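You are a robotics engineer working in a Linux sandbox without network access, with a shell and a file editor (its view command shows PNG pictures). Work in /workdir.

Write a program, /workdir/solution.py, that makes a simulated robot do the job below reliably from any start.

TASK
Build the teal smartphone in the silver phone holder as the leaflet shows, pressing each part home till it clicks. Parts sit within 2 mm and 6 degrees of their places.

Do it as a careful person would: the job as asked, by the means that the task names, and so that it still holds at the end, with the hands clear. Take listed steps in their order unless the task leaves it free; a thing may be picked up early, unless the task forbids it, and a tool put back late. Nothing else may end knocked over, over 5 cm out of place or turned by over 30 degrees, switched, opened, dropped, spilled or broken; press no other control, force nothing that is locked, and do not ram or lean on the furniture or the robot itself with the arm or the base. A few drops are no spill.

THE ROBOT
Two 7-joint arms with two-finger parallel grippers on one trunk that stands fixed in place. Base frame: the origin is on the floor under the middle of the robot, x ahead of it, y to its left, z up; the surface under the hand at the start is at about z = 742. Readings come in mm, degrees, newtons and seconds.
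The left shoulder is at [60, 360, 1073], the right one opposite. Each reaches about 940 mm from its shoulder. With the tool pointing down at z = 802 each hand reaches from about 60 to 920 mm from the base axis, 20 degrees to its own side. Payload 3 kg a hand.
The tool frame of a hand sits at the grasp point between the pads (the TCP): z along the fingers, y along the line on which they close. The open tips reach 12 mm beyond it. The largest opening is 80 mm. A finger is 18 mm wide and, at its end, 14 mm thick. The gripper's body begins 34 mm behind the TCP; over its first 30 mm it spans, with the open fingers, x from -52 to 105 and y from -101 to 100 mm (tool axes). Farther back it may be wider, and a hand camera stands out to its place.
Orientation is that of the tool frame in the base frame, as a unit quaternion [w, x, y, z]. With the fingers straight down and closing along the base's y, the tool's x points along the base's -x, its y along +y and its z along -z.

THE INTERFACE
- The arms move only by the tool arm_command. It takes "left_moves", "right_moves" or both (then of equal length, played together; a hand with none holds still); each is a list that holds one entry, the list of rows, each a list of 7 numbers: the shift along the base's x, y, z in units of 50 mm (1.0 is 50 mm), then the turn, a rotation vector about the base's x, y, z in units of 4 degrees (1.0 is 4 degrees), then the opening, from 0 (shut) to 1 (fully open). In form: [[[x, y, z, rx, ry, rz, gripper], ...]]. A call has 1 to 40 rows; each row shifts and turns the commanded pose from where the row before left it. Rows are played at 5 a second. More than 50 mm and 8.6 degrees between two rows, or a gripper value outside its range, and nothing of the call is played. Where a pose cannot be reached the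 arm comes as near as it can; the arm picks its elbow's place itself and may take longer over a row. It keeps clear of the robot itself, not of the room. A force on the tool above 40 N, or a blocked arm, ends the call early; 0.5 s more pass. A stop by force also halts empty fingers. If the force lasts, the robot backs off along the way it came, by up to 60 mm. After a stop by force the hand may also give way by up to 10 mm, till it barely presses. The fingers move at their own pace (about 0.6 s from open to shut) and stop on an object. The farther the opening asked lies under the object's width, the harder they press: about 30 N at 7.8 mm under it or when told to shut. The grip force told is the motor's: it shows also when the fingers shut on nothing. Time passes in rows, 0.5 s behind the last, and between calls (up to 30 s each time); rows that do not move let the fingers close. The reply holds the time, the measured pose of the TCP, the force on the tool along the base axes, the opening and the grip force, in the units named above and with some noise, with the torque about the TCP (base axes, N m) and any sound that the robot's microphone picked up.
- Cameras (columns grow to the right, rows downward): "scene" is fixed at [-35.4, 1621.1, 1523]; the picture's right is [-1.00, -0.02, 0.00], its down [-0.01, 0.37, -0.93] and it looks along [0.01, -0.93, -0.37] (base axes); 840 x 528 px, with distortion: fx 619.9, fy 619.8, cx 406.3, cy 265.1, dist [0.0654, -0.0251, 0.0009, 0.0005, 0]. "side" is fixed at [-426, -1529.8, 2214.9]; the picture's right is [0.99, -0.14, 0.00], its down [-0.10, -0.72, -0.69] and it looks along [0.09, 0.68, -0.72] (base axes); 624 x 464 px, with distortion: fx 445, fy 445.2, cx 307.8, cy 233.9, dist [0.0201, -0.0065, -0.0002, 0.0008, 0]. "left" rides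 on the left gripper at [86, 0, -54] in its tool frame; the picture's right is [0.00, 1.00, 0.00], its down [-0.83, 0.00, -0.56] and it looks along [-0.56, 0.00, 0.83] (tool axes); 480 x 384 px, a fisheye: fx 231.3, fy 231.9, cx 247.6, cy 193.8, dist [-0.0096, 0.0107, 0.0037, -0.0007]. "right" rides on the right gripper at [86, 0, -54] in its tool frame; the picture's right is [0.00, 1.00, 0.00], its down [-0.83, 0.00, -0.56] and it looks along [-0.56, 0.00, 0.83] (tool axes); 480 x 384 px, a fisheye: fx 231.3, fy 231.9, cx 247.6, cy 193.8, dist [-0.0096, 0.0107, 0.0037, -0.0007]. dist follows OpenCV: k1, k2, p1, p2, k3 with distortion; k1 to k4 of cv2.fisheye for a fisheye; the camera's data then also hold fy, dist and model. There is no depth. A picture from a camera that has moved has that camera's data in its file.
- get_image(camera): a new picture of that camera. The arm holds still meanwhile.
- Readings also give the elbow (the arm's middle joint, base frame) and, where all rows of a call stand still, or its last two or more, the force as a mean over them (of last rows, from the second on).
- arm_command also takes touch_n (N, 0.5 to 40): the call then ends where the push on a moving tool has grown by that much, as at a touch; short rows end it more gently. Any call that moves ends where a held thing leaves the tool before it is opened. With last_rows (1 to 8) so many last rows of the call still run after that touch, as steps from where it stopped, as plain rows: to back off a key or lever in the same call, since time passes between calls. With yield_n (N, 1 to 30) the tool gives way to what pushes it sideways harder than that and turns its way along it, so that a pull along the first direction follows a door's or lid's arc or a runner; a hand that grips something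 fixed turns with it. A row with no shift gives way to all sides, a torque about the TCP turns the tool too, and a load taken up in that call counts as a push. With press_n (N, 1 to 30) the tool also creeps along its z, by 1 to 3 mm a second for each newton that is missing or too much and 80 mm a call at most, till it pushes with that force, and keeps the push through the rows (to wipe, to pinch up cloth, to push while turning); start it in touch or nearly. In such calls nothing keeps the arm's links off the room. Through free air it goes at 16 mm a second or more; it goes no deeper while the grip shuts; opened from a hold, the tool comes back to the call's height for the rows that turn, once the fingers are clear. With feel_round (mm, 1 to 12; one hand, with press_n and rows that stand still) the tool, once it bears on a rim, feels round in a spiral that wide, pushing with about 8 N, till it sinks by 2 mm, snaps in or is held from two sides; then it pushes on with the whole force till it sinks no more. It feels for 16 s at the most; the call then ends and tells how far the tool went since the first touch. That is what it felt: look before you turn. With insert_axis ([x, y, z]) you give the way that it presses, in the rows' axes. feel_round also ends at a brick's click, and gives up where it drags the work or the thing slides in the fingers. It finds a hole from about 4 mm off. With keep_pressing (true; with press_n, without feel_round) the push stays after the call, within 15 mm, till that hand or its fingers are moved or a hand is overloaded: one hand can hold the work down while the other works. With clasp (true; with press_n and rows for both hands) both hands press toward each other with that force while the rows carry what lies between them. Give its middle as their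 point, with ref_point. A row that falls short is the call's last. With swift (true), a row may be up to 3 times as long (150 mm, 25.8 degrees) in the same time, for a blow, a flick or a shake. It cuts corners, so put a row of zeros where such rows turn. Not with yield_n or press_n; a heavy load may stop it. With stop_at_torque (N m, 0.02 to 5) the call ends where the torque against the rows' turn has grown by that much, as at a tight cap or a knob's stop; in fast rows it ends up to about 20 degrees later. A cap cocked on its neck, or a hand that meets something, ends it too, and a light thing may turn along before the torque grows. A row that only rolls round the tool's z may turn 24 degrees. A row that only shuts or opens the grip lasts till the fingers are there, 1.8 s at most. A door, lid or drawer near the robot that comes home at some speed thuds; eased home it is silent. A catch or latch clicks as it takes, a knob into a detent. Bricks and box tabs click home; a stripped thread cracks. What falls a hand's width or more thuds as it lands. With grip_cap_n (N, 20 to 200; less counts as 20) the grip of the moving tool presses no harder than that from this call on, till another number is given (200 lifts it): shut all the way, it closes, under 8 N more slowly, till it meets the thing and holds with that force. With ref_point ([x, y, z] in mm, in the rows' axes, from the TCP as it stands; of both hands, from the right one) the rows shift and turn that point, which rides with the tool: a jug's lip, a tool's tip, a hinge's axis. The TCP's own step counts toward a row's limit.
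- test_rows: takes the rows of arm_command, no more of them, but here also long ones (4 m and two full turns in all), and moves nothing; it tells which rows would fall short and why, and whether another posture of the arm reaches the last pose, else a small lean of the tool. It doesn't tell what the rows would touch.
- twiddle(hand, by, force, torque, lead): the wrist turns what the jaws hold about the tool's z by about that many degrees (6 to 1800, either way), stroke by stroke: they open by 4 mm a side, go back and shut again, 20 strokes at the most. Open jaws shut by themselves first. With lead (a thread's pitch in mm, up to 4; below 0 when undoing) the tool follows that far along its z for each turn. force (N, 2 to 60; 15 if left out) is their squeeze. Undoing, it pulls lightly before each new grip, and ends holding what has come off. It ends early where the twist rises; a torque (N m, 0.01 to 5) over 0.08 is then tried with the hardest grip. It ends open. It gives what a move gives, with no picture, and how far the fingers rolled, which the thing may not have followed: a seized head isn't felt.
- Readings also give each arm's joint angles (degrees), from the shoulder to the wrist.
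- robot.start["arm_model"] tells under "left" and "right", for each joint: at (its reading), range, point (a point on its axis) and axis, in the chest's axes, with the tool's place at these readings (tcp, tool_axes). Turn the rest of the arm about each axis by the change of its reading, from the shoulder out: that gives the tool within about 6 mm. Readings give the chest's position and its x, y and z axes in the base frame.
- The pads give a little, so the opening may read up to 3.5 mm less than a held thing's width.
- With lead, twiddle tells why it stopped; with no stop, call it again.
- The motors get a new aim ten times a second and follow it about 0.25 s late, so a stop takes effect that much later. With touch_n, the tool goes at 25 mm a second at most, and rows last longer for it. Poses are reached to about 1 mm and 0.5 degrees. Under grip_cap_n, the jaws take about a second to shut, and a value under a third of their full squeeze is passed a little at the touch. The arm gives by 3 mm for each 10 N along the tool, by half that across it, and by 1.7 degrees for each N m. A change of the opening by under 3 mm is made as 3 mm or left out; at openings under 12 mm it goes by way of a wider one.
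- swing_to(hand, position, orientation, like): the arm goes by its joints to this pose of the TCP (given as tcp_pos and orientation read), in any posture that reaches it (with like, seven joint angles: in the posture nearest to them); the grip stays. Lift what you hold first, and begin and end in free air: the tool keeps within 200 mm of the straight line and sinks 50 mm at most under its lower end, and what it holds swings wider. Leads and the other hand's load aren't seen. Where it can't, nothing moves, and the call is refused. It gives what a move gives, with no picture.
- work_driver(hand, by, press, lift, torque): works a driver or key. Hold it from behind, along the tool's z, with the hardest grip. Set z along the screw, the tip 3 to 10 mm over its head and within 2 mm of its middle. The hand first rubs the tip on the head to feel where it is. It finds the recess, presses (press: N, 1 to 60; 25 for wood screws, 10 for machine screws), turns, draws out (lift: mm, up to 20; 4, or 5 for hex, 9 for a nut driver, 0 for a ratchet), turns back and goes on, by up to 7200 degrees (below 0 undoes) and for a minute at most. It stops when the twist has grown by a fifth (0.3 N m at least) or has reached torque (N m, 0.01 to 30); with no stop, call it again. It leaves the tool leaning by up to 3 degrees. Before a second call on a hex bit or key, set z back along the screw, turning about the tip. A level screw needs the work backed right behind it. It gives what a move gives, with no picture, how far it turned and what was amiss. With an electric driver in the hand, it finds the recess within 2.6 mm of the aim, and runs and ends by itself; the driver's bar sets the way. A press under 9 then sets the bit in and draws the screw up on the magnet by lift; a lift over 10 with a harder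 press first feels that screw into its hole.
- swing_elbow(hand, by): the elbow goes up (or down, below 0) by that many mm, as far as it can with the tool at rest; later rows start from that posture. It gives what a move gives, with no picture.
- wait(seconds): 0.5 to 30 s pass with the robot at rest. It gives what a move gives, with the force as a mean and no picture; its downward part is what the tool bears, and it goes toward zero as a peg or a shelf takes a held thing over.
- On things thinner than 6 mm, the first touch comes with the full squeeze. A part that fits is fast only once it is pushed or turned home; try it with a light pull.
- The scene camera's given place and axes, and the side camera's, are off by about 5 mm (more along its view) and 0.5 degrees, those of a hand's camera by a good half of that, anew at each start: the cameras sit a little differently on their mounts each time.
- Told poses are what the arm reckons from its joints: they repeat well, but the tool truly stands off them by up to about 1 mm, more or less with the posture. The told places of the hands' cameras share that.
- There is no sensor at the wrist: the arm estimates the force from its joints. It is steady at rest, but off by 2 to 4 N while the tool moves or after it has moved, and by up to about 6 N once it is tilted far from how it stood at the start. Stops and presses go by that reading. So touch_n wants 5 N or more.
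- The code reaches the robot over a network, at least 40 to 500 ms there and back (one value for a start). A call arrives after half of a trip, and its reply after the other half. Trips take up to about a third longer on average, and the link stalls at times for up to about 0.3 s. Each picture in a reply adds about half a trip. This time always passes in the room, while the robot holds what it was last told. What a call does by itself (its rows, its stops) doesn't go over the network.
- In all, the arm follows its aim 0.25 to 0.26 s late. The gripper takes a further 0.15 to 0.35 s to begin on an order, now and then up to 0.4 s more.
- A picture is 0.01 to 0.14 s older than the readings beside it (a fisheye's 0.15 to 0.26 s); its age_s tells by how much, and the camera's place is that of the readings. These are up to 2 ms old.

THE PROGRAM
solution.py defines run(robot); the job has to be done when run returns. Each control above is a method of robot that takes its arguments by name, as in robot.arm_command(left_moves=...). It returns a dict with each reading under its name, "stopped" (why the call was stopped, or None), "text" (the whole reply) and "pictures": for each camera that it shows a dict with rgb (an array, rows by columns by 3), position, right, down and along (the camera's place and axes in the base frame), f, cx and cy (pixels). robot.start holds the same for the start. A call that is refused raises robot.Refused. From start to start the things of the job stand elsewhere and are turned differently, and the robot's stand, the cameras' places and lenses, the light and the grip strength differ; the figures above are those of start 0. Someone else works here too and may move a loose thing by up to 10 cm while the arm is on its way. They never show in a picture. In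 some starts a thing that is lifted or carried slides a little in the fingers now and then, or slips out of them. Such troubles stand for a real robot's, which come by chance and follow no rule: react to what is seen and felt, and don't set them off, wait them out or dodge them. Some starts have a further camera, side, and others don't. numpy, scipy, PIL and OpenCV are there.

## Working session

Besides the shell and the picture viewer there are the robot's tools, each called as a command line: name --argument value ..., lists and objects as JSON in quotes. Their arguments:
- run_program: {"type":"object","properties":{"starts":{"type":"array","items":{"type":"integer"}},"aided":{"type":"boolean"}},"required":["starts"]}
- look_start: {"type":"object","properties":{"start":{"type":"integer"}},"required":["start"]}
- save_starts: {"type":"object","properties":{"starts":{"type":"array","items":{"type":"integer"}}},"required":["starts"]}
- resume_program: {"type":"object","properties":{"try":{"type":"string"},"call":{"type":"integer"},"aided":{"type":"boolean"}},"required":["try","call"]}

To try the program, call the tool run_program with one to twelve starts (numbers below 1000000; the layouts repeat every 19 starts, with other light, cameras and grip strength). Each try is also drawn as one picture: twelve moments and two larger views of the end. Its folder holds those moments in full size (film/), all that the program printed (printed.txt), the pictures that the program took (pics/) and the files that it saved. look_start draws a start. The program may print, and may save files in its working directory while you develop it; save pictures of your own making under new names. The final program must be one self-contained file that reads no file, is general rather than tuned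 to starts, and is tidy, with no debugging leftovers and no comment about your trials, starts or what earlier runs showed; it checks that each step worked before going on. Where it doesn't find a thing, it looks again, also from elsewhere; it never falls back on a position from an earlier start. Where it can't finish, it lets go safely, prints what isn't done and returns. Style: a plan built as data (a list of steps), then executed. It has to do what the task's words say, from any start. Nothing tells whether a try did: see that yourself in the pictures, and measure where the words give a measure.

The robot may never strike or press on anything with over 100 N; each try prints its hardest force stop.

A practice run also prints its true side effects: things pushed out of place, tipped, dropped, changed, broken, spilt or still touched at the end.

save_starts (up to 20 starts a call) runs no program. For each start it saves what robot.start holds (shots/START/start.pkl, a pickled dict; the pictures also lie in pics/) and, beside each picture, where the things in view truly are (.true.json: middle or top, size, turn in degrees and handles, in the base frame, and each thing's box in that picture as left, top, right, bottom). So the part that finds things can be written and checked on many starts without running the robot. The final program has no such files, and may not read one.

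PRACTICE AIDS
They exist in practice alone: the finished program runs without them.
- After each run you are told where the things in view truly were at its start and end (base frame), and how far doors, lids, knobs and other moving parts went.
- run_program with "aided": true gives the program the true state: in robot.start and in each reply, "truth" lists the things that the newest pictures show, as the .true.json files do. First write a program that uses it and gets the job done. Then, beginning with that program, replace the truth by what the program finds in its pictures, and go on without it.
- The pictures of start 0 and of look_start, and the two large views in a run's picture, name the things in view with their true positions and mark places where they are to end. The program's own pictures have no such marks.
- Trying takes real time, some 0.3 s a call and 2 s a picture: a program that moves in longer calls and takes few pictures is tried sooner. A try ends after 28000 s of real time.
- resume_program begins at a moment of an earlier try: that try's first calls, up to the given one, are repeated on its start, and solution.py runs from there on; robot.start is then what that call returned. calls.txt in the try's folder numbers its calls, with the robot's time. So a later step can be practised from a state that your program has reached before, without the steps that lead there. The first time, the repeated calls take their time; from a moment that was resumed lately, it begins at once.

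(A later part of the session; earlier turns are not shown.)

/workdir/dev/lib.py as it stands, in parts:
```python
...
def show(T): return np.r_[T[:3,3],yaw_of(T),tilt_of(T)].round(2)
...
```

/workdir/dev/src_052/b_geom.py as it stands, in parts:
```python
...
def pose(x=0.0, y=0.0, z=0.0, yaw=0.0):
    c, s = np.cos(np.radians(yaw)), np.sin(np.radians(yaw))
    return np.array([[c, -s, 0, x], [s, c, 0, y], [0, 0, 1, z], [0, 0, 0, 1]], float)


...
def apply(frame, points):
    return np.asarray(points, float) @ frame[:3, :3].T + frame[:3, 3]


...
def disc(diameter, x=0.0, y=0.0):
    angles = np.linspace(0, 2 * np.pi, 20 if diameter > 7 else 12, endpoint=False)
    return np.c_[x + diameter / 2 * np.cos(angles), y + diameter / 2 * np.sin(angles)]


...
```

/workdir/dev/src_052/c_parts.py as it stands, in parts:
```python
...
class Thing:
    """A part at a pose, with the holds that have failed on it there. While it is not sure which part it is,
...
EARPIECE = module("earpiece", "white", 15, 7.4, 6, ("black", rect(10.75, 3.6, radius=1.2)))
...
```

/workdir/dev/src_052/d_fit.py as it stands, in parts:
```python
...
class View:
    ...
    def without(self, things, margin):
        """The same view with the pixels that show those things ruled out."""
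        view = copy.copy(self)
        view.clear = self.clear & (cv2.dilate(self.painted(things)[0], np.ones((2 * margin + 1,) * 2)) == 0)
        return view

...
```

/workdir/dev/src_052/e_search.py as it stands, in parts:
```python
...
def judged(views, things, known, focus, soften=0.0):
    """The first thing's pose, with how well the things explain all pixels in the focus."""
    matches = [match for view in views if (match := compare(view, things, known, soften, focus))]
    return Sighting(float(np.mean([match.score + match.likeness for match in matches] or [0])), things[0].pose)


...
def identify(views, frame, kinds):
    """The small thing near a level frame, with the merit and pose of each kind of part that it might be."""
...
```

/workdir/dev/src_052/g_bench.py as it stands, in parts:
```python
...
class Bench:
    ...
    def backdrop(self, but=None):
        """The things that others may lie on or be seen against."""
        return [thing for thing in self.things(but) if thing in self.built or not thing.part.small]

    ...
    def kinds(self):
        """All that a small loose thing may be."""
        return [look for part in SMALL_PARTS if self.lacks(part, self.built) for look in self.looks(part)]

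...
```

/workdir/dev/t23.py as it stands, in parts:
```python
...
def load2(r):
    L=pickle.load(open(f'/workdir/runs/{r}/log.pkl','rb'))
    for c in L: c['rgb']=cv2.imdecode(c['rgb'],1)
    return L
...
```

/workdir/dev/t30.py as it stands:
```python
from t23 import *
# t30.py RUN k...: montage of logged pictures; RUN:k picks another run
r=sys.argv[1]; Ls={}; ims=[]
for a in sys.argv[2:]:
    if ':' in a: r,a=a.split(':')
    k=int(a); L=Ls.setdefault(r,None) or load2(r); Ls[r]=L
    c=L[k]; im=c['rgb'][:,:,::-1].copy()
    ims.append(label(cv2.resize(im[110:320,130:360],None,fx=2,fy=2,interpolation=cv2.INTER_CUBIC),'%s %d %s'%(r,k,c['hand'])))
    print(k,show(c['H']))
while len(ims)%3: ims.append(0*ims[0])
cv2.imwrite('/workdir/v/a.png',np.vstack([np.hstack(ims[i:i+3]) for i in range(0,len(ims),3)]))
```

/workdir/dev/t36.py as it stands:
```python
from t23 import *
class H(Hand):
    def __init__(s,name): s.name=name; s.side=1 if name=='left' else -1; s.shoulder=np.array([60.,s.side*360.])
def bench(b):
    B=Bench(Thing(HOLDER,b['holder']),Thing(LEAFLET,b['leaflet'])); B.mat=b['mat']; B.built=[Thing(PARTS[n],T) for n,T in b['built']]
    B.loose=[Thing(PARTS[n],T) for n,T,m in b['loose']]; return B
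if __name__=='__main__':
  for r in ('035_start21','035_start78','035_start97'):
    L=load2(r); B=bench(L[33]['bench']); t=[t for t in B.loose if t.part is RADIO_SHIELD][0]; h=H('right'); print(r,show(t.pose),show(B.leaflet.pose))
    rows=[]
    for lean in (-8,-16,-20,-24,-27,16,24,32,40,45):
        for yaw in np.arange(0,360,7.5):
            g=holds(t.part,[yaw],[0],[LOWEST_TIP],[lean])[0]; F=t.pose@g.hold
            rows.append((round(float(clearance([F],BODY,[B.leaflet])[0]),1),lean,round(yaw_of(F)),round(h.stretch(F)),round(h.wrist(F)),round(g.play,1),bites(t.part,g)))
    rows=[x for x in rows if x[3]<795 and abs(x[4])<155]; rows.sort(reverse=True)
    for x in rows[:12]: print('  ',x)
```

run_program --starts '[313,321,340,341,342,343,344,345,346,347,348,349]' --aided true

```text
start 313: the program ran to its end; ended at 2128 s after 1106 calls; force stops 0; side effects: none; picture: runs/052_start313/film.png
truly, at the start (base frame, mm): phone frame middle [617.0, 386.0, 745.0], turned -81.0 degrees; main board middle [763.0, 223.0, 756.0], turned -104.0 degrees; charging board middle [576.0, 298.0, 755.0], turned -63.0 degrees; processor shield middle [787.0, -386.0, 744.0], turned -72.0 degrees; radio shield middle [656.0, -110.0, 744.0], turned 144.0 degrees; earpiece middle [552.0, -77.0, 745.0], turned -44.0 degrees; main camera middle [561.0, -17.0, 745.0], turned 14.0 degrees; wide camera middle [735.0, -212.0, 745.0], turned -93.0 degrees; zoom camera middle [509.0, -290.0, 745.0], turned 164.0 degrees; loudspeaker middle [541.0, -213.0, 745.0], turned 163.0 degrees; vibration unit middle [649.0, 120.0, 744.0], turned -151.0 degrees; slim battery middle [784.0, 310.0, 756.0], turned -104.0 degrees; back cover middle [585.0, 268.0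, 748.0], turned -115.0 degrees; lens cap middle [606.0, -261.0, 744.0], turned 99.0 degrees; lens cap middle [575.0, 186.0, 744.0], turned -172.0 degrees; lens cap middle [536.0, 28.0, 744.0], turned -7.0 degrees
truly, at the end (base frame, mm): phone frame middle [680.0, 20.0, 759.0], turned -90.0 degrees; main board middle [716.0, 20.0, 762.0], turned -90.0 degrees; charging board middle [625.0, 21.0, 762.0], turned -90.0 degrees; processor shield middle [705.0, 36.0, 763.0], turned -90.0 degrees; radio shield middle [705.0, 4.0, 763.0], turned 90.0 degrees; main camera middle [726.0, 36.0, 764.0], turned 1.0 degrees; zoom camera middle [726.0, 4.0, 764.0], turned -89.0 degrees; loudspeaker middle [625.0, 35.0, 764.0], turned -91.0 degrees; slim battery middle [666.0, 20.0, 762.0], turned -90.0 degrees; back cover middle [680.0, 20.0, 765.0], turned -90.0 degrees; lens cap middle [726.0, 20.0, 772.0], turned 175.0 degrees; lens cap middle [726.0, 36.0, 772.0], turned -28.0 degrees; fingerprint reader middle [696.0, 20.0, 772.0], turned -12.0 degrees; cleaning caddy middle [535.0, 665.0, 757.0], turned -90.0 degrees; dust brush middle [715.0, 575.0, 793.0], turned -90.0 degrees; swab tube middle [717.0, 635.0, 784.0], turned -90.0 degrees
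loudspeaker: it slid in the fingers; trying again
The phone is built.
phon:6 char:6 main:6 earp:6 radi:6 proc:6 wide:6 main:6 zoom:6 loud:10 vibr:8 head:8 batt:6 back:6 lens:6 lens:6 lens:6 fing:6 {'snap': 17} t 2127.8 real 2243 cpu 228

start 321: the program ran to its end; ended at 1898 s after 1205 calls; force stops 0; side effects: none; picture: runs/052_start321/film.png
truly, at the start (base frame, mm): phone frame middle [568.0, 283.0, 745.0], turned 145.0 degrees; main board middle [688.0, 171.0, 756.0], turned -88.0 degrees; charging board middle [510.0, 142.0, 756.0], turned 60.0 degrees; processor shield middle [471.0, -221.0, 744.0], turned -24.0 degrees; radio shield middle [534.0, -194.0, 744.0], turned 41.0 degrees; earpiece middle [458.0, -123.0, 745.0], turned 175.0 degrees; main camera middle [501.0, -35.0, 745.0], turned -2.0 degrees; wide camera middle [536.0, -388.0, 745.0], turned 66.0 degrees; zoom camera middle [673.0, -386.0, 745.0], turned 78.0 degrees; loudspeaker middle [662.0, -190.0, 745.0], turned 165.0 degrees; vibration unit middle [680.0, -157.0, 744.0], turned 17.0 degrees; slim battery middle [684.0, 261.0, 756.0], turned -88.0 degrees; back cover middle [520.0, 149.0, 748.0], turned -80.0 degrees; lens cap middle [576.0, -251.0, 744.0], turned 13.0 degrees; lens cap middle [431.0, -285.0, 743.0], turned -134.0 degrees; fingerprint reader middle [508.0, -337.0, 744.0], turned -64.0 degrees
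truly, at the end (base frame, mm): phone frame middle [630.0, -80.0, 759.0], turned -90.0 degrees; main board middle [666.0, -80.0, 762.0], turned -89.0 degrees; charging board middle [575.0, -80.0, 762.0], turned -90.0 degrees; main camera middle [676.0, -64.0, 764.0], turned 0.0 degrees; wide camera middle [676.0, -80.0, 764.0], turned -1.0 degrees; zoom camera middle [677.0, -96.0, 764.0], turned 90.0 degrees; slim battery middle [616.0, -80.0, 762.0], turned -90.0 degrees; back cover middle [630.0, -80.0, 765.0], turned -90.0 degrees; lens cap middle [676.0, -64.0, 772.0], turned 105.0 degrees; lens cap middle [676.0, -80.0, 772.0], turned 27.0 degrees; lens cap middle [676.0, -96.0, 772.0], turned -42.0 degrees; fingerprint reader middle [646.0, -80.0, 772.0], turned -60.0 degrees; cleaning caddy middle [485.0, 565.0, 757.0], turned -90.0 degrees; swab tube middle [667.0, 535.0, 784.0], turned -90.0 degrees; dust brush middle [665.0, 475.0, 793.0], turned -90.0 degrees; screen cleaner bottle middle [670.0, 665.0, 791.0], turned -90.0 degrees
The phone is built.
phon:6 char:10 main:6 earp:25 radi:6 proc:6 wide:6 main:6 zoom:6 loud:6 vibr:6 head:8 batt:6 back:6 lens:6 lens:6 lens:8 fing:6 {'snap': 17} t 1897.5 real 2169 cpu 240

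start 340: the program ran to its end; ended at 2199 s after 1266 calls; force stops 0; side effects: none; picture: runs/052_start340/film.png
truly, at the start (base frame, mm): phone frame middle [568.0, 283.0, 745.0], turned 145.0 degrees; main board middle [688.0, 171.0, 756.0], turned -88.0 degrees; charging board middle [510.0, 142.0, 756.0], turned 60.0 degrees; processor shield middle [471.0, -221.0, 744.0], turned -24.0 degrees; radio shield middle [534.0, -194.0, 744.0], turned 41.0 degrees; earpiece middle [458.0, -123.0, 745.0], turned 175.0 degrees; main camera middle [501.0, -35.0, 745.0], turned -2.0 degrees; wide camera middle [536.0, -388.0, 745.0], turned 66.0 degrees; zoom camera middle [673.0, -386.0, 745.0], turned 78.0 degrees; loudspeaker middle [662.0, -190.0, 745.0], turned 165.0 degrees; vibration unit middle [680.0, -157.0, 744.0], turned 17.0 degrees; headphone port middle [742.0, -211.0, 745.0], turned -71.0 degrees; slim battery middle [684.0, 261.0, 756.0], turned -88.0 degrees; back cover middle [520.0, 149.0, 748.0], turned -80.0 degrees; lens cap middle [703.0, -25.0, 744.0], turned 78.0 degrees; lens cap middle [576.0, -251.0, 744.0], turned 13.0 degrees
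truly, at the end (base frame, mm): phone frame middle [630.0, -80.0, 759.0], turned -90.0 degrees; main board middle [666.0, -80.0, 762.0], turned -90.0 degrees; charging board middle [575.0, -80.0, 762.0], turned -91.0 degrees; main camera middle [676.0, -64.0, 764.0], turned 0.0 degrees; wide camera middle [676.0, -80.0, 764.0], turned 1.0 degrees; zoom camera middle [676.0, -96.0, 764.0], turned 90.0 degrees; slim battery middle [616.0, -80.0, 762.0], turned -90.0 degrees; back cover middle [630.0, -80.0, 765.0], turned -90.0 degrees; lens cap middle [676.0, -64.0, 772.0], turned 89.0 degrees; lens cap middle [676.0, -80.0, 772.0], turned 34.0 degrees; lens cap middle [676.0, -96.0, 772.0], turned -27.0 degrees; fingerprint reader middle [646.0, -80.0, 772.0], turned -73.0 degrees; cleaning caddy middle [485.0, 565.0, 757.0], turned -90.0 degrees; swab tube middle [667.0, 535.0, 784.0], turned -90.0 degrees; dust brush middle [665.0, 475.0, 793.0], turned -90.0 degrees; screen cleaner bottle middle [670.0, 665.0, 791.0], turned -90.0 degrees
main board: it slid in the fingers; trying again
The phone is built.
phon:6 char:22 main:10 earp:6 radi:6 proc:6 wide:6 main:6 zoom:6 loud:6 vibr:6 head:8 batt:6 back:6 lens:6 lens:6 lens:8 fing:6 {'snap': 17} t 2198.4 real 2396 cpu 234

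start 341: the program ran to its end; ended at 1760 s after 1171 calls; force stops 0; side effects: none; picture: runs/052_start341/film.png
truly, at the start (base frame, mm): phone frame middle [474.0, 35.0, 745.0], turned 97.0 degrees; main board middle [588.0, 120.0, 756.0], turned -93.0 degrees; charging board middle [484.0, 206.0, 756.0], turned 51.0 degrees; processor shield middle [656.0, -102.0, 744.0], turned 109.0 degrees; radio shield middle [643.0, -136.0, 744.0], turned 82.0 degrees; earpiece middle [529.0, -316.0, 745.0], turned -45.0 degrees; main camera middle [509.0, -193.0, 745.0], turned 20.0 degrees; wide camera middle [450.0, -197.0, 745.0], turned -150.0 degrees; zoom camera middle [370.0, 94.0, 745.0], turned 137.0 degrees; loudspeaker middle [542.0, -464.0, 745.0], turned -8.0 degrees; vibration unit middle [555.0, -364.0, 744.0], turned -158.0 degrees; headphone port middle [346.0, -158.0, 745.0], turned 63.0 degrees; slim battery middle [593.0, 210.0, 756.0], turned -93.0 degrees; back cover middle [429.0, 186.0, 748.0], turned -68.0 degrees; lens cap middle [400.0, -124.0, 744.0], turned 75.0 degrees; lens cap middle [401.0, -184.0, 744.0], turned -94.0 degrees
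truly, at the end (base frame, mm): phone frame middle [530.0, -80.0, 759.0], turned -90.0 degrees; main board middle [566.0, -80.0, 762.0], turned -90.0 degrees; charging board middle [475.0, -80.0, 762.0], turned -90.0 degrees; main camera middle [577.0, -64.0, 764.0], turned 0.0 degrees; wide camera middle [577.0, -80.0, 764.0], turned 89.0 degrees; zoom camera middle [577.0, -96.0, 764.0], turned 90.0 degrees; back cover middle [530.0, -80.0, 765.0], turned -90.0 degrees; lens cap middle [577.0, -96.0, 772.0], turned 88.0 degrees; lens cap middle [577.0, -80.0, 772.0], turned 26.0 degrees; fingerprint reader middle [546.0, -80.0, 772.0], turned -70.0 degrees; cleaning caddy middle [385.0, 565.0, 757.0], turned -90.0 degrees; swab tube middle [567.0, 535.0, 784.0], turned -90.0 degrees; dust brush middle [565.0, 475.0, 793.0], turned -90.0 degrees; spray cap middle [570.0, 600.0, 756.0], turned -90.0 degrees
wide camera: the fingers did not close on it squarely; trying again
The phone is built.
phon:10 char:8 main:6 earp:6 radi:8 proc:8 wide:10 main:6 zoom:6 loud:6 vibr:6 head:6 batt:6 back:6 lens:6 lens:6 lens:6 fing:6 {'snap': 17} t 1759.9 real 2032 cpu 233

start 342: the program ran to its end; ended at 1696 s after 1065 calls; force stops 0; side effects: none; picture: runs/052_start342/film.png
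truly, at the start (base frame, mm): phone frame middle [537.0, 46.0, 745.0], turned -97.0 degrees; main board middle [718.0, 179.0, 756.0], turned -106.0 degrees; charging board middle [566.0, 235.0, 745.0], turned 33.0 degrees; processor shield middle [515.0, -375.0, 744.0], turned -106.0 degrees; radio shield middle [669.0, -393.0, 744.0], turned -179.0 degrees; earpiece middle [647.0, -242.0, 745.0], turned 136.0 degrees; main camera middle [757.0, -155.0, 745.0], turned 26.0 degrees; wide camera middle [555.0, -247.0, 745.0], turned -16.0 degrees; zoom camera middle [609.0, -263.0, 745.0], turned -68.0 degrees; loudspeaker middle [467.0, -417.0, 745.0], turned -18.0 degrees; vibration unit middle [531.0, -307.0, 744.0], turned -51.0 degrees; headphone port middle [477.0, -24.0, 745.0], turned 63.0 degrees; slim battery middle [743.0, 265.0, 756.0], turned -106.0 degrees; back cover middle [508.0, 150.0, 748.0], turned -100.0 degrees; lens cap middle [511.0, -189.0, 744.0], turned -142.0 degrees; lens cap middle [688.0, -3.0, 744.0], turned 85.0 degrees
truly, at the end (base frame, mm): phone frame middle [630.0, -80.0, 759.0], turned -90.0 degrees; main board middle [666.0, -80.0, 762.0], turned -90.0 degrees; zoom camera middle [676.0, -96.0, 764.0], turned -90.0 degrees; slim battery middle [616.0, -80.0, 762.0], turned -90.0 degrees; back cover middle [630.0, -80.0, 765.0], turned -90.0 degrees; lens cap middle [676.0, -80.0, 772.0], turned -116.0 degrees; lens cap middle [676.0, -64.0, 772.0], turned 54.0 degrees; fingerprint reader middle [646.0, -80.0, 772.0], turned -32.0 degrees; cleaning caddy middle [485.0, 565.0, 757.0], turned -90.0 degrees; swab tube middle [667.0, 535.0, 784.0], turned -90.0 degrees; dust brush middle [665.0, 475.0, 793.0], turned -90.0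 degrees; screen cleaner bottle middle [670.0, 665.0, 791.0], turned -90.0 degrees; spray cap middle [670.0, 600.0, 756.0], turned -90.0 degrees
The phone is built.
phon:6 char:6 main:6 earp:6 radi:6 proc:6 wide:6 main:6 zoom:6 loud:6 vibr:6 head:6 batt:6 back:12 lens:6 lens:6 lens:6 fing:6 {'snap': 17} t 1695.9 real 1969 cpu 212

start 343: the program ran to its end; ended at 1713 s after 1118 calls; force stops 0; side effects: none; picture: runs/052_start343/film.png
truly, at the start (base frame, mm): phone frame middle [404.0, 34.0, 745.0], turned -8.0 degrees; main board middle [581.0, 125.0, 756.0], turned -90.0 degrees; charging board middle [431.0, -217.0, 745.0], turned 0.0 degrees; processor shield middle [654.0, -125.0, 744.0], turned 102.0 degrees; radio shield middle [584.0, -205.0, 744.0], turned 66.0 degrees; earpiece middle [519.0, -388.0, 745.0], turned -147.0 degrees; main camera middle [348.0, -167.0, 745.0], turned 132.0 degrees; wide camera middle [435.0, -290.0, 745.0], turned 69.0 degrees; zoom camera middle [461.0, -328.0, 745.0], turned -179.0 degrees; loudspeaker middle [505.0, -58.0, 745.0], turned 66.0 degrees; vibration unit middle [521.0, -335.0, 744.0], turned 144.0 degrees; headphone port middle [627.0, -249.0, 745.0], turned 112.0 degrees; slim battery middle [582.0, 215.0, 756.0], turned -90.0 degrees; back cover middle [756.0, 179.0, 748.0], turned 20.0 degrees; lens cap middle [556.0, -322.0, 744.0], turned -101.0 degrees; lens cap middle [485.0, -231.0, 744.0], turned 99.0 degrees
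truly, at the end (base frame, mm): phone frame middle [530.0, -130.0, 759.0], turned -90.0 degrees; main board middle [566.0, -130.0, 762.0], turned -90.0 degrees; charging board middle [475.0, -130.0, 762.0], turned -90.0 degrees; main camera middle [576.0, -114.0, 764.0], turned -179.0 degrees; wide camera middle [576.0, -130.0, 764.0], turned 0.0 degrees; zoom camera middle [576.0, -146.0, 764.0], turned -90.0 degrees; back cover middle [530.0, -130.0, 765.0], turned -90.0 degrees; lens cap middle [576.0, -130.0, 772.0], turned -79.0 degrees; lens cap middle [576.0, -146.0, 772.0], turned 121.0 degrees; lens cap middle [576.0, -114.0, 772.0], turned 21.0 degrees; fingerprint reader middle [546.0, -130.0, 772.0], turned 107.0 degrees; cleaning caddy middle [385.0, 515.0, 757.0], turned -90.0 degrees; screen cleaner bottle middle [570.0, 615.0, 791.0], turned -90.0 degrees; swab tube middle [567.0, 485.0, 784.0], turned -90.0 degrees; spray cap middle [570.0, 550.0, 756.0], turned -90.0 degrees; dust brush middle [565.0, 425.0, 793.0], turned -90.0 degrees
lens cap: the right hand was stopped: stopped in row 8 (right hand): the held thing left the tool; the commanded pose is now the measured one; trying again
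lens cap: the right hand was stopped: stopped in row 2 (right hand): the held thing left the tool; the commanded pose is now the measured one; trying again
The phone is built.
phon:6 char:6 main:6 earp:6 radi:8 proc:8 wide:6 main:6 zoom:6 loud:6 vibr:6 head:8 batt:6 back:6 lens:13 lens:6 lens:6 fing:6 {'snap': 17} t 1712.9 real 1985 cpu 215

start 344: the program ran to its end; ended at 2097 s after 1184 calls; force stops 0; side effects: none; picture: runs/052_start344/film.png
truly, at the start (base frame, mm): phone frame middle [580.0, 172.0, 745.0], turned 120.0 degrees; main board middle [737.0, 28.0, 756.0], turned -87.0 degrees; charging board middle [511.0, -103.0, 745.0], turned 4.0 degrees; processor shield middle [540.0, -463.0, 744.0], turned 56.0 degrees; earpiece middle [493.0, 2.0, 745.0], turned -83.0 degrees; main camera middle [522.0, -171.0, 745.0], turned 63.0 degrees; wide camera middle [588.0, -471.0, 745.0], turned 24.0 degrees; zoom camera middle [708.0, -314.0, 745.0], turned 48.0 degrees; loudspeaker middle [536.0, -353.0, 745.0], turned -179.0 degrees; vibration unit middle [589.0, -60.0, 744.0], turned -1.0 degrees; headphone port middle [604.0, -598.0, 745.0], turned -41.0 degrees; slim battery middle [733.0, 118.0, 756.0], turned -87.0 degrees; back cover middle [618.0, 33.0, 748.0], turned 82.0 degrees; lens cap middle [481.0, -423.0, 743.0], turned 23.0 degrees; lens cap middle [561.0, -530.0, 744.0], turned 84.0 degrees; fingerprint reader middle [587.0, -357.0, 744.0], turned -129.0 degrees
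truly, at the end (base frame, mm): phone frame middle [680.0, -180.0, 759.0], turned -90.0 degrees; main board middle [716.0, -180.0, 762.0], turned -91.0 degrees; charging board middle [625.0, -180.0, 762.0], turned -90.0 degrees; slim battery middle [666.0, -180.0, 762.0], turned -91.0 degrees; back cover middle [680.0, -180.0, 765.0], turned -90.0 degrees; cleaning caddy middle [535.0, 465.0, 757.0], turned -90.0 degrees; screen cleaner bottle middle [720.0, 565.0, 791.0], turned -90.0 degrees; spray cap middle [720.0, 500.0, 756.0], turned -90.0 degrees; swab tube middle [717.0, 435.0, 784.0], turned -90.0 degrees; dust brush middle [715.0, 375.0, 793.0], turned -90.0 degrees
processor shield: the fingers did not close on it squarely; trying again
The phone is built.
phon:6 char:6 main:6 earp:6 radi:8 proc:10 wide:6 main:6 zoom:6 loud:6 vibr:6 head:8 batt:8 back:6 lens:6 lens:6 lens:8 fing:6 {'snap': 17} t 2097.0 real 2229 cpu 223

start 345: the program ran to its end; ended at 1812 s after 1094 calls; force stops 0; side effects: none; picture: runs/052_start345/film.png
truly, at the start (base frame, mm): phone frame middle [403.0, 4.0, 745.0], turned -2.0 degrees; main board middle [593.0, 174.0, 756.0], turned -90.0 degrees; charging board middle [436.0, -254.0, 745.0], turned -91.0 degrees; processor shield middle [614.0, -15.0, 744.0], turned -99.0 degrees; radio shield middle [535.0, -344.0, 744.0], turned -131.0 degrees; earpiece middle [400.0, -118.0, 745.0], turned -2.0 degrees; main camera middle [599.0, -425.0, 745.0], turned 94.0 degrees; wide camera middle [416.0, -355.0, 745.0], turned -4.0 degrees; zoom camera middle [520.0, -174.0, 745.0], turned -158.0 degrees; loudspeaker middle [684.0, -199.0, 745.0], turned 179.0 degrees; vibration unit middle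 [452.0, -394.0, 744.0], turned 149.0 degrees; headphone port middle [397.0, -183.0, 745.0], turned 138.0 degrees; slim battery middle [594.0, 264.0, 756.0], turned -90.0 degrees; back cover middle [455.0, 206.0, 748.0], turned -15.0 degrees; lens cap middle [428.0, -171.0, 744.0], turned 71.0 degrees; lens cap middle [394.0, -423.0, 744.0], turned 142.0 degrees
truly, at the end (base frame, mm): phone frame middle [530.0, -80.0, 759.0], turned -90.0 degrees; main board middle [566.0, -80.0, 762.0], turned -90.0 degrees; charging board middle [475.0, -80.0, 762.0], turned -90.0 degrees; main camera middle [577.0, -64.0, 764.0], turned -180.0 degrees; zoom camera middle [577.0, -96.0, 764.0], turned -90.0 degrees; slim battery middle [516.0, -80.0, 762.0], turned -90.0 degrees; back cover middle [530.0, -80.0, 765.0], turned -90.0 degrees; lens cap middle [577.0, -96.0, 772.0], turned 88.0 degrees; lens cap middle [577.0, -80.0, 772.0], turned 108.0 degrees; fingerprint reader middle [546.0, -80.0, 772.0], turned -132.0 degrees; cleaning caddy middle [385.0, 565.0, 757.0], turned -90.0 degrees; swab tube middle [567.0, 535.0, 784.0], turned -90.0 degrees; dust brush middle [565.0, 475.0, 793.0], turned -90.0 degrees; screen cleaner bottle middle [570.0, 665.0, 791.0], turned -90.0 degrees; spray cap middle [570.0, 600.0, 756.0], turned -90.0 degrees; leaflet middle [733.0, 780.0, 875.0], turned -90.0 degrees
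The phone is built.
phon:6 char:6 main:6 earp:6 radi:6 proc:8 wide:6 main:6 zoom:6 loud:8 vibr:6 head:6 batt:6 back:6 lens:6 lens:6 lens:6 fing:6 {'snap': 17} t 1811.7 real 2034 cpu 205

start 346: the program ran to its end; ended at 2027 s after 1175 calls; force stops 0; side effects: none; picture: runs/052_start346/film.png
truly, at the start (base frame, mm): phone frame middle [369.0, 19.0, 745.0], turned -165.0 degrees; main board middle [620.0, 120.0, 756.0], turned -94.0 degrees; charging board middle [515.0, 16.0, 745.0], turned -177.0 degrees; processor shield middle [434.0, -253.0, 744.0], turned 177.0 degrees; radio shield middle [551.0, -390.0, 744.0], turned 108.0 degrees; earpiece middle [467.0, 27.0, 745.0], turned -111.0 degrees; main camera middle [461.0, -378.0, 745.0], turned 83.0 degrees; wide camera middle [485.0, -214.0, 745.0], turned 137.0 degrees; zoom camera middle [656.0, -74.0, 745.0], turned 7.0 degrees; loudspeaker middle [379.0, -149.0, 745.0], turned 87.0 degrees; vibration unit middle [656.0, -110.0, 744.0], turned 54.0 degrees; headphone port middle [449.0, -337.0, 745.0], turned -52.0 degrees; slim battery middle [626.0, 210.0, 756.0], turned -94.0 degrees; back cover middle [500.0, 157.0, 748.0], turned 2.0 degrees; lens cap middle [572.0, -163.0, 744.0], turned 45.0 degrees; lens cap middle [356.0, -289.0, 744.0], turned 6.0 degrees
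truly, at the end (base frame, mm): phone frame middle [530.0, -80.0, 759.0], turned -90.0 degrees; main board middle [566.0, -80.0, 762.0], turned -90.0 degrees; charging board middle [475.0, -80.0, 762.0], turned -90.0 degrees; main camera middle [576.0, -64.0, 764.0], turned 89.0 degrees; zoom camera middle [576.0, -96.0, 764.0], turned 91.0 degrees; slim battery middle [516.0, -80.0, 762.0], turned -90.0 degrees; back cover middle [530.0, -80.0, 765.0], turned -90.0 degrees; lens cap middle [576.0, -80.0, 772.0], turned 46.0 degrees; lens cap middle [576.0, -64.0, 772.0], turned 39.0 degrees; lens cap middle [576.0, -96.0, 772.0], turned 150.0 degrees; fingerprint reader middle [546.0, -80.0, 772.0], turned -101.0 degrees; cleaning caddy middle [385.0, 565.0, 757.0], turned -90.0 degrees; swab tube middle [567.0, 535.0, 784.0], turned -90.0 degrees; dust brush middle [565.0, 475.0, 793.0], turned -90.0 degrees; screen cleaner bottle middle [570.0, 665.0, 791.0], turned -90.0 degrees; spray cap middle [570.0, 600.0, 756.0], turned -90.0 degrees
vibration unit: the right hand was stopped: stopped in row 4 (right hand): the held thing left the tool; the commanded pose is now the measured one; trying again
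vibration unit: the right hand was stopped: stopped in row 1 (right hand): the held thing left the tool; the commanded pose is now the measured one; trying again
The phone is built.
phon:6 char:6 main:6 earp:6 radi:6 proc:6 wide:6 main:6 zoom:6 loud:6 vibr:26 head:6 batt:6 back:6 lens:6 lens:6 lens:8 fing:6 {'snap': 17} t 2026.4 real 2180 cpu 235

start 347: the program ran to its end; ended at 1715 s after 1084 calls; force stops 1, the hardest at 40 N; side effects: none; picture: runs/052_start347/film.png
truly, at the start (base frame, mm): phone frame middle [415.0, -47.0, 745.0], turned -88.0 degrees; main board middle [571.0, 32.0, 756.0], turned -76.0 degrees; charging board middle [392.0, -51.0, 749.0], turned -32.0 degrees; processor shield middle [325.0, -223.0, 742.0], turned -98.0 degrees; radio shield middle [359.0, -305.0, 744.0], turned 86.0 degrees; earpiece middle [362.0, -449.0, 745.0], turned 33.0 degrees; main camera middle [436.0, -365.0, 745.0], turned 22.0 degrees; wide camera middle [406.0, -467.0, 745.0], turned 12.0 degrees; zoom camera middle [422.0, -304.0, 745.0], turned -50.0 degrees; loudspeaker middle [517.0, -326.0, 745.0], turned 80.0 degrees; vibration unit middle [405.0, -130.0, 744.0], turned -125.0 degrees; headphone port middle [402.0, -350.0, 745.0], turned 14.0 degrees; slim battery middle [550.0, 120.0, 756.0], turned -76.0 degrees; back cover middle [425.0, 151.0, 748.0], turned -66.0 degrees; lens cap middle [347.0, -185.0, 744.0], turned -77.0 degrees; lens cap middle [374.0, -223.0, 744.0], turned 118.0 degrees
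truly, at the end (base frame, mm): phone frame middle [530.0, -180.0, 759.0], turned -90.0 degrees; main board middle [566.0, -180.0, 762.0], turned -90.0 degrees; charging board middle [475.0, -180.0, 762.0], turned -89.0 degrees; processor shield middle [555.0, -164.0, 763.0], turned -90.0 degrees; radio shield middle [555.0, -196.0, 763.0], turned 90.0 degrees; zoom camera middle [576.0, -196.0, 764.0], turned -90.0 degrees; loudspeaker middle [475.0, -166.0, 764.0], turned 91.0 degrees; vibration unit middle [475.0, -190.0, 763.0], turned -90.0 degrees; headphone port middle [475.0, -200.0, 763.0], turned 91.0 degrees; slim battery middle [516.0, -180.0, 762.0], turned -90.0 degrees; back cover middle [530.0, -180.0, 765.0], turned -90.0 degrees; lens cap middle [576.0, -196.0, 772.0], turned -56.0 degrees; lens cap middle [576.0, -164.0, 772.0], turned -164.0 degrees; lens cap middle [576.0, -180.0, 772.0], turned 105.0 degrees; fingerprint reader middle [546.0, -180.0, 772.0], turned 155.0 degrees; cleaning caddy middle [385.0, 465.0, 757.0], turned -90.0 degrees
processor shield: the right hand was stopped: stopped in row 2 (right hand): the force on the tool passed its limit at 40 N (the readings are from after the stop); the commanded pose is now the measured one; trying again
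processor shield: the right hand was stopped: stopped in row 9 (right hand): the held thing left the tool; the commanded pose is now the measured one; trying again
The phone is built.
phon:10 char:6 main:6 earp:6 radi:6 proc:14 wide:6 main:6 zoom:6 loud:6 vibr:6 head:6 batt:6 back:6 lens:6 lens:6 lens:6 fing:6 {'snap': 17} t 1714.8 real 1970 cpu 210

start 348: the program ran to its end; ended at 1937 s after 1132 calls; force stops 0; side effects: none; picture: runs/052_start348/film.png
truly, at the start (base frame, mm): phone frame middle [495.0, -61.0, 745.0], turned 84.0 degrees; main board middle [647.0, 80.0, 756.0], turned -82.0 degrees; charging board middle [544.0, -136.0, 753.0], turned -27.0 degrees; processor shield middle [640.0, -348.0, 744.0], turned 176.0 degrees; main camera middle [492.0, -271.0, 745.0], turned 160.0 degrees; wide camera middle [412.0, -129.0, 745.0], turned -149.0 degrees; zoom camera middle [492.0, -391.0, 745.0], turned 57.0 degrees; loudspeaker middle [488.0, -517.0, 745.0], turned 22.0 degrees; headphone port middle [444.0, -196.0, 745.0], turned 141.0 degrees; slim battery middle [635.0, 169.0, 756.0], turned -82.0 degrees; back cover middle [473.0, 129.0, 748.0], turned 37.0 degrees; lens cap middle [442.0, -486.0, 744.0], turned -3.0 degrees; fingerprint reader middle [401.0, -238.0, 744.0], turned 18.0 degrees; board rest middle [647.0, 80.0, 747.0], turned -82.0 degrees
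truly, at the end (base frame, mm): phone frame middle [580.0, -180.0, 759.0], turned -90.0 degrees; main board middle [616.0, -180.0, 762.0], turned -90.0 degrees; charging board middle [525.0, -180.0, 762.0], turned -90.0 degrees; main camera middle [627.0, -164.0, 764.0], turned 179.0 degrees; wide camera middle [627.0, -180.0, 764.0], turned 90.0 degrees; zoom camera middle [627.0, -196.0, 764.0], turned 87.0 degrees; slim battery middle [566.0, -180.0, 762.0], turned -90.0 degrees; back cover middle [580.0, -180.0, 765.0], turned -90.0 degrees; lens cap middle [627.0, -164.0, 772.0], turned 14.0 degrees; fingerprint reader middle [596.0, -180.0, 772.0], turned 2.0 degrees; cleaning caddy middle [435.0, 465.0, 757.0], turned -90.0 degrees; screen cleaner bottle middle [620.0, 565.0, 791.0], turned -90.0 degrees; spray cap middle [620.0, 500.0, 756.0], turned -90.0 degrees; swab tube middle [617.0, 435.0, 784.0], turned -90.0 degrees; dust brush middle [615.0, 375.0, 793.0], turned -90.0 degrees; leaflet middle [783.0, 680.0, 875.0], turned -90.0 degrees
The phone is built.
phon:10 char:6 main:6 earp:6 radi:8 proc:6 wide:10 main:6 zoom:6 loud:6 vibr:6 head:6 batt:6 back:6 lens:6 lens:6 lens:6 fing:6 {'snap': 17} t 1936.4 real 2118 cpu 203

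start 349: the program ran to its end; ended at 1625 s after 1049 calls; force stops 0; side effects: none; picture: runs/052_start349/film.png
truly, at the start (base frame, mm): phone frame middle [426.0, 109.0, 745.0], turned -80.0 degrees; main board middle [557.0, 242.0, 756.0], turned -90.0 degrees; charging board middle [452.0, 198.0, 745.0], turned -92.0 degrees; processor shield middle [449.0, -107.0, 744.0], turned -120.0 degrees; radio shield middle [436.0, -198.0, 744.0], turned 102.0 degrees; earpiece middle [557.0, -155.0, 745.0], turned -178.0 degrees; main camera middle [450.0, -332.0, 745.0], turned -115.0 degrees; wide camera middle [395.0, -192.0, 745.0], turned 0.0 degrees; zoom camera middle [407.0, -79.0, 745.0], turned -149.0 degrees; loudspeaker middle [530.0, -243.0, 745.0], turned 153.0 degrees; vibration unit middle [415.0, -377.0, 744.0], turned 129.0 degrees; headphone port middle [524.0, -134.0, 745.0], turned -178.0 degrees; slim battery middle [557.0, 332.0, 756.0], turned -90.0 degrees; back cover middle [461.0, 321.0, 748.0], turned -160.0 degrees; lens cap middle [582.0, -196.0, 744.0], turned -35.0 degrees; lens cap middle [343.0, -134.0, 744.0], turned -101.0 degrees
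truly, at the end (base frame, mm): phone frame middle [530.0, -30.0, 759.0], turned -90.0 degrees; main board middle [566.0, -30.0, 762.0], turned -90.0 degrees; charging board middle [475.0, -30.0, 762.0], turned -90.0 degrees; processor shield middle [555.0, -14.0, 763.0], turned -91.0 degrees; zoom camera middle [577.0, -46.0, 764.0], turned -91.0 degrees; loudspeaker middle [475.0, -15.0, 764.0], turned -89.0 degrees; slim battery middle [516.0, -30.0, 762.0], turned -90.0 degrees; back cover middle [530.0, -30.0, 765.0], turned -90.0 degrees; lens cap middle [576.0, -30.0, 772.0], turned -14.0 degrees; lens cap middle [576.0, -46.0, 772.0], turned -72.0 degrees; lens cap middle [576.0, -14.0, 772.0], turned -3.0 degrees; fingerprint reader middle [546.0, -30.0, 772.0], turned -175.0 degrees; cleaning caddy middle [385.0, 615.0, 757.0], turned -90.0 degrees; dust brush middle [565.0, 525.0, 793.0], turned -90.0 degrees; swab tube middle [567.0, 585.0, 784.0], turned -90.0 degrees; spray cap middle [570.0, 650.0, 756.0], turned -90.0 degrees
The phone is built.
phon:6 char:6 main:6 earp:6 radi:6 proc:6 wide:6 main:6 zoom:6 loud:6 vibr:6 head:6 batt:6 back:6 lens:6 lens:6 lens:6 fing:6 {'snap': 17} t 1625.0 real 1872 cpu 195
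```

```bash
cd /workdir/runs; sec(){ awk -v a="$2" '/==/{p=($0~a)} p' $1/events.txt | cut -c1-230; }; sec 052_start321 earpiece; echo; sec 052_start340 charging | head -30; echo; sec 052_start346 vibration; echo; sec 052_start347 processor
```

```text
53 == earpiece t 506.6 real 831 n 248
55   measure left earpie > vibration unit True [0.67, -0.05, 0.0] [457.5, -121.8, 742.0, 85.1, 0.0] ([680.0, -157.0], 742.0, 17.0, 0)
57   measure right vibrat > vibration unit True [1.75, 0.14, 0.0] [678.8, -157.7, 742.0, 17.5, 0.0] ([680.0, -157.0], 742.0, 17.0, 0)
72   gather [('headph', 740.0, -212.0, 1.54), ('main c', 499.0, -36.0, 1.54), ('zoom c', 671.0, -386.0, 1.66), ('earpie', 457.0, -124.0, 1.73), ('loudsp', 661.0, -191.0, 1.63), ('vibrat', 679.0, -158.0, 1.47)]
74   measure left earpie > earpiece True [-0.13, 0.09, 0.0] [457.2, -121.5, 742.0, -7.1, 0.0] ([458.0, -123.0], 742.0, 175.0, 0)
74   pick earpiece cost 1.7 hold [0.0, 0.0, 2.1, -90.0, 0.0] seatyaw 90 15.0 23.0
74    sink 4.4/0 3.6/1 2.7/-0 1.4/-1 0.1/-1 xy [0.  0.4] F [ 1. -2.]
74   held w 14.2 12.6
76    phone [-0.06 -0.07 -0.01] [-0.   -0.38 -0.09]
76    sink 4.0/1 2.6/-1 2.1/-1 0.9/-0 0.2/0 0.0/2 xy [ 0.4 -0.3] F [-1. -1.]
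78    phone [ 0.03  0.31 -0.01] [-0.01 -0.26 -0.03]
78   measure left earpie > earpiece True [0.01, 0.35, 0.17] ('SEAT', [-0.1, 0.2, 1.7, 179.1, 0.2], 'off 0.20') ([693.0, -79.0], 760.0, -89.0, 0)
78   press [-0.0, -19.3, 6.0, 0.0, 0.0] 24.5
78    sink 5.3/0 4.4/-0 3.4/0 3.3/4 3.1/5 3.0/6 2.8/9 2.7/12 2.5/15 xy [ 0.9 -0.5] F [-2.  3.]
78    sink 2.6/2 2.7/4 2.0/3snap xy [ 0.7 -0.4] F [ 4. -2.]

37 == charging board t 312.0 real 632 n 112
39   measure left chargi > charging board True [0.27, 1.37, 0.04] [511.6, 141.4, 753.4, 60.0, 0.0] ([510.0, 142.0], 753.0, 60.0, 2)
39   pick charging board cost 0.4 hold [0.0, -4.4, 3.1, -90.0, 0.0] seatyaw -90 7.5 15.5
39    sink 3.5/0 2.5/-0 1.6/0 0.2/-0 0.1/-0 xy [ 0.3 -0.3] F [-1.  0.]
39   held w 6.7 33.1
41    phone [ 0.2  -0.48 -0.1 ] [ 0.   -0.06  0.01]
41    sink 4.2/0 3.2/0 2.0/0 1.6/2 1.2/4 1.1/6 xy [ 0.4 -0.1] F [1. 0.]
43    phone [-0.21  0.63 -0.04] [-0.06 -0.   -0.13]
43   measure left chargi > charging board False [0.04, 0.43, 0.55] ('SEAT', [-0.4, 0.8, 2.4, -1.2, 0.5], 'off 0.96') ([578.0, -80.0], 759.0, -90.0, 6)
47   seek charging board [580.3, -79.1, 759.7, -89.5, 8.5] [([578.0, -80.0], 759.0, -90.0, 6)]
49    phone [-0.12  0.72 -0.04] [-0.03  0.14 -0.27]
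49   measure right chargi > charging board True [0.77, 1.41, 0.35] ('SEAT', [0.1, 3.6, 0.8, 0.5, 5.9], 'off 3.65') ([578.0, -80.0], 759.0, -90.0, 6)
49   pick charging board cost 0.4 hold [0.0, -1.4, 3.1, 90.0, 0.0] seatyaw False 7.5 15.5
49    sink 3.9/1 2.7/1 1.7/0 0.0/1 xy [-0.5  0.1] F [-1.  0.]
49   held w 6.7 32.9
49    sink 9.7/-1 8.4/-2 7.2/-1 6.1/-2 4.8/-1 3.8/-2 3.8/0 3.6/3 3.6/6 xy [0.2 0.5] F [-1. -1.]
49   put down [570.1, 19.5, 787.3, 60.3, 0.3]
51   measure right chargi > charging board True [0.35, 1.5, 0.0] [571.9, 20.2, 741.6, -29.6, 0.0] ([571.0, 20.0], 742.0, -30.0, 0)
51   pick charging board cost 0.2 hold [0.0, -4.4, 3.1, 180.0, 0.0] seatyaw 180 12.4 20.4
51    sink 2.9/2 2.3/1 0.9/2 -0.2/2 xy [-0.7 -0.6] F [0. 0.]
51   held w 12.0 28.8
53    phone [-0.17  0.42 -0.02] [ 0.23  0.43 -0.13]
53    sink 4.1/1 2.3/-0 1.6/-0 0.9/0 0.5/4 0.5/6 xy [0.4 0.4] F [-2.  1.]
55    phone [ 0.07 -0.57  0.12] [0.06 0.27 0.22]
55   measure right chargi > charging board True [0.0, 1.34, 0.39] ('SEAT', [-2.1, 0.2, 1.6, -0.3, 0.1], 'off 2.14') ([575.0, -78.0], 760.0, -90.0, 1)
55   pick charging board cost 0.1 hold [0.0, -4.4, 3.1, 180.0, 0.0] seatyaw 180 12.4 20.4
55    sink 3.7/1 2.8/1 1.7/-0 0.3/-1 -0.3/1 xy [0.1 0. ] F [ 3. -1.]
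55   held w 12.0 28.3
57    phone [-0.14  0.54 -0.17] [0.23 0.39 0.3 ]
57    sink 3.5/0 2.3/0 1.2/-1 0.1/0 xy [-0.1  0. ] F [ 1. -0.]

91 == vibration unit t 1050.9 real 1305 n 502
93   measure right vibrat > vibration unit True [1.76, -0.07, 0.0] [656.6, -110.7, 742.0, 53.1, 0.0] ([656.0, -110.0], 742.0, 54.0, 0)
93   pick vibration unit cost 2.6 hold [-5.2, 3.0, 1.3, -30.0, 0.0] seatyaw False 16.1 24.1
93    sink 5.2/1 4.1/1 3.0/2 1.9/1 0.5/1 0.4/1 -0.5/2 xy [-0.1  0.7] F [ 1. -1.]
93   held w 14.0 13.9
93   ! move the right hand was stopped: stopped in row 4 (right hand): the held thing left the tool; the commanded pose is ([650.9, -112.8, 787.1, 23.0, 0.3], 9.7, 14.0, -4.6) 
93   empty 12.6 0.2
97   gather [('vibrat', 663.0, -92.0, 1.32)]
99   measure right vibrat > vibration unit True [-0.31, -0.13, 0.0] [662.2, -92.0, 742.0, 52.7, 0.0] ([662.0, -91.0], 742.0, 143.0, 180)
99   pick vibration unit cost 1.7 hold [-4.2, 4.2, 1.3, -45.0, 0.0] seatyaw False 15.6 23.6
99    sink 5.7/-0 4.4/0 3.1/-0 2.2/-0 0.9/0 -0.3/0 xy [0.1 0.1] F [ 0. -0.]
99   held w 13.7 11.9
99    sink 8.2/-1 7.3/-2 6.4/-2 5.2/-2 4.3/-2 3.8/1 3.8/2 3.4/4 2.9/10 xy [0.6 0.4] F [-1.  0.]
99   ! move the right hand was stopped: stopped in row 1 (right hand): the held thing left the tool; the commanded pose is ([508.2, -187.0, 742.2, 75.1, 0.1], 9.4, 14.0, 3.8) 
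99   ! in put_down
101   measure right vibrat > vibration unit True [-0.04, -0.04, 0.0] [510.8, -179.5, 742.0, 79.9, 0.1] ([511.0, -179.0], 742.0, 170.0, 180)
101   pick vibration unit cost 9.3 hold [0.0, 6.4, 6.8, -90.0, 45.0] seatyaw False 14.0 22.0
101    sink 4.3/-0 4.1/3 4.1/6 xy [-0.1  0.2] F [-2.  3.]
101   held w 13.0 20.4
101   sweep [556.0, -290.9, 750.2, 47.5, 24.0] [464.7, -390.4, 750.2, 47.5, 24.0] [18.3, 39.3, -3.7, 105.1, 19.9, 79.2, 13.0]
105   gather [('vibrat', 493.0, -368.0, 1.27)]
107   measure right vibrat > vibration unit True [-0.18, -0.09, 0.0] [492.6, -368.1, 742.0, 150.4, 0.0] ([492.0, -368.0], 742.0, -120.0, 180)
107   pick vibration unit cost 7.5 hold [0.0, 6.4, 6.8, -90.0, 45.0] seatyaw False 14.0 22.0
107    sink 4.1/2 4.1/3 4.1/10 xy [-0.1 -0.3] F [-2. -2.]
107   held w 13.0 19.9
107   sweep [540.3, -335.2, 750.2, 42.3, 24.0] [440.4, -426.0, 750.2, 42.3, 24.0] [-3.9, 29.0, 14.7, 126.4, -43.4, 67.1, -16.6]
111   gather [('vibrat', 455.0, -414.0, 1.34)]
113   measure right vibrat > vibration unit True [0.13, 0.03, 0.0] [454.8, -414.2, 742.0, 23.8, 0.0] ([455.0, -414.0], 742.0, 24.0, 0)
113   pick vibration unit cost 1.0 hold [-4.5, 0.0, 1.3, 0.0, 0.0] seatyaw 180 14.0 22.0
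113    sink 4.7/0 3.7/1 2.1/0 0.9/-1 -0.1/0 xy [-0.3  0.6] F [ 0. -1.]
113   held w 13.0 19.6
115    phone [-0.21 -0.31  0.18] [ 0.16  0.03 -0.19]
115    sink 3.7/0 2.9/1 1.9/1 0.8/1 -0.1/1 xy [0.1 0.1] F [0. 1.]
117    phone [ 0.44  0.16 -0.07] [ 0.34 -0.11 -0.02]
117   measure right vibrat > vibration unit True [0.41, 0.39, 0.43] ('SEAT', [0.8, -0.4, 1.9, -179.7, 0.4], 'off 0.93') ([476.0, -90.0], 762.0, 90.0, 0)
117   press [0.0, 0.0, 4.9, 180.0, 0.0] 0
117    sink 6.1/0 4.8/1 4.1/4 4.0/6 3.8/10 2.9/14snap xy [0.  0.3] F [-0.  1.]

65 == processor shield t 661.9 real 949 n 326
67   measure right proces > processor shield True [1.15, 0.62, 0.0] [325.7, -223.2, 742.0, 82.0, 0.0] ([325.0, -223.0], 740.0, -98.0, 0)
67   pick processor shield cost -0.2 hold [0.0, 6.0, 0.4, -90.0, 0.0] seatyaw False 16.0 24.0
67   ! move the right hand was stopped: stopped in row 2 (right hand): the force on the tool passed its limit at 40 N (the ([319.6, -222.8, 740.2, -7.8, 0.2], 23.9, 13.3, 0.0) 743.8/0 742.7/0 741.3/-0 740.5/-0 740.2/0
67   ! in grasp
69   measure right proces > processor shield True [-0.02, 0.12, 0.0] [325.7, -223.1, 742.0, 82.0, 0.0] ([325.0, -223.0], 740.0, -98.0, 0)
69   pick processor shield cost 0.3 hold [0.0, 3.0, 0.4, -90.0, 0.0] seatyaw False 16.0 24.0
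69    sink 9.6/1 8.3/-0 7.0/-0 5.9/-0 4.5/0 4.1/3 3.8/6 xy [-0.  0.] F [-0. -2.]
69   held w 15.2 11.2
69   ! move the right hand was stopped: stopped in row 9 (right hand): the held thing left the tool; the commanded pose is ([357.0, -148.7, 786.5, 37.4, 0.6], 11.0, 13.3, 4.2) 
69   ! in put_down
69   empty 11.0 0.1
73   gather [('proces', 354.0, -163.0, 1.14)]
75   measure right proces > processor shield True [-0.06, -0.02, 0.0] [354.0, -162.4, 742.0, 117.6, 0.0] ([353.0, -162.0], 742.0, -62.0, 0)
75   pick processor shield cost 0.6 hold [4.5, 0.0, 1.3, 0.0, 0.0] seatyaw 180 14.0 22.0
75    sink 4.3/0 2.9/-0 2.3/-0 1.0/-1 0.1/0 xy [-0.3  0.1] F [-1. -0.]
75   held w 13.3 12.0
77    phone [0.33 0.02 0.01] [ 0.21 -0.08  0.07]
77    sink 3.8/1 2.5/2 1.4/1 0.3/1 -0.1/2 xy [ 0.  -0.1] F [-1.  1.]
79    phone [-0.05  0.01 -0.02] [ 0.27 -0.17  0.05]
79   measure right proces > processor shield True [0.62, 0.73, 0.81] ('SEAT', [0.2, 0.5, 1.4, 179.3, 0.1], 'off 0.52') ([557.0, -165.0], 762.0, -91.0, 0)
79   press [-0.0, 0.0, 4.1, 180.0, 0.0] 0
79    sink 5.5/-0 4.4/-0 4.2/3 4.1/5 3.9/10 3.8/14 2.6/16snap xy [-0.5  0.7] F [-4. -0.]
```

```bash
cd /workdir/dev; cat > t49.py <<'E'
from t36 import *
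L=load2('052_start321'); B=bench(L[53]['bench']); 
print([(n,T[:2,3].round(1),{k[:5]:round(v[0],2) for k,v in m.items()}) for n,T,m in L[53]['bench']['loose'] if abs(T[0,3]-457)<10])
t=[t for t in B.loose if abs(t.pose[0,3]-457)<10 and abs(t.pose[1,3]+123)<10][0]; print(show(t.pose))
views=[mv(L[k]).without([B.leaflet,*B.backdrop()],3) for k in (53,54)]
frame=t.pose
focus = apply(frame, np.r_[np.c_[disc(28), np.zeros(20)], np.c_[disc(28), np.full(20, 7)]])
for yaw in range(0,180,15): print(yaw,round(judged(views,[Thing(EARPIECE,pose(*frame[:3,3],yaw))],(),focus,1.0).merit,2),end='; ')
f=identify(views,t.pose,B.kinds()); print({p.name[:6]:(round(s.merit,2),show(s.pose)[[0,1,3]].tolist()) for p,s in f.merits.items()})
E
python t49.py; python t30.py 052_start321 53 54 72 73
```

```text
[('earpiece', array([ 456.6, -123.7]), {'earpi': np.float64(1.66), 'radio': np.float64(0.14), 'proce': np.float64(-0.0), 'main ': np.float64(0.08), 'wide ': np.float64(0.14), 'zoom ': np.float64(0.15), 'louds': np.float64(0.09), 'vibra': np.float64(0.56), 'headp': np.float64(-0.02), 'lens ': np.float64(0.18), 'finge': np.float64(0.06)})]
[ 456.58 -123.65  742.01   -4.38    0.  ]
0 -0.38; 15 -0.26; 30 -0.18; 45 -0.21; 60 -0.27; 75 -0.32; 90 -0.34; 105 -0.25; 120 -0.18; 135 -0.15; 150 -0.21; 165 -0.34; {'earpie': (np.float64(-0.7), [457.18, -121.75, 102.8]), 'radio ': (np.float64(-0.09), [456.74, -122.02, 89.05]), 'proces': (np.float64(-0.05), [456.74, -125.57, 173.65]), 'main c': (np.float64(-0.47), [456.83, -123.89, -14.01]), 'wide c': (np.float64(-0.17), [459.79, -121.79, -10.36]), 'zoom c': (np.float64(-0.32), [457.24, -121.2, -13.14]), 'loudsp': (np.float64(-0.09), [457.3, -122.98, 1.09]), 'vibrat': (np.float64(0.6), [457.63, -122.05, 85.31]), 'headph': (np.float64(-0.29), [456.82, -122.08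, -1.86]), 'lens c': (np.float64(-0.05), [455.77, -121.71, -3.77]), 'finger': (np.float64(-0.02), [457.24, -123.16, -8.54])}
53 [ 456.52 -123.85  786.5   -95.27    0.26]
54 [ 456.5  -123.62  786.9    -5.84    0.11]
72 [ 456.52 -123.83  786.8   -35.75    0.16]
73 [ 456.22 -123.56  786.7  -125.74    0.41]
```

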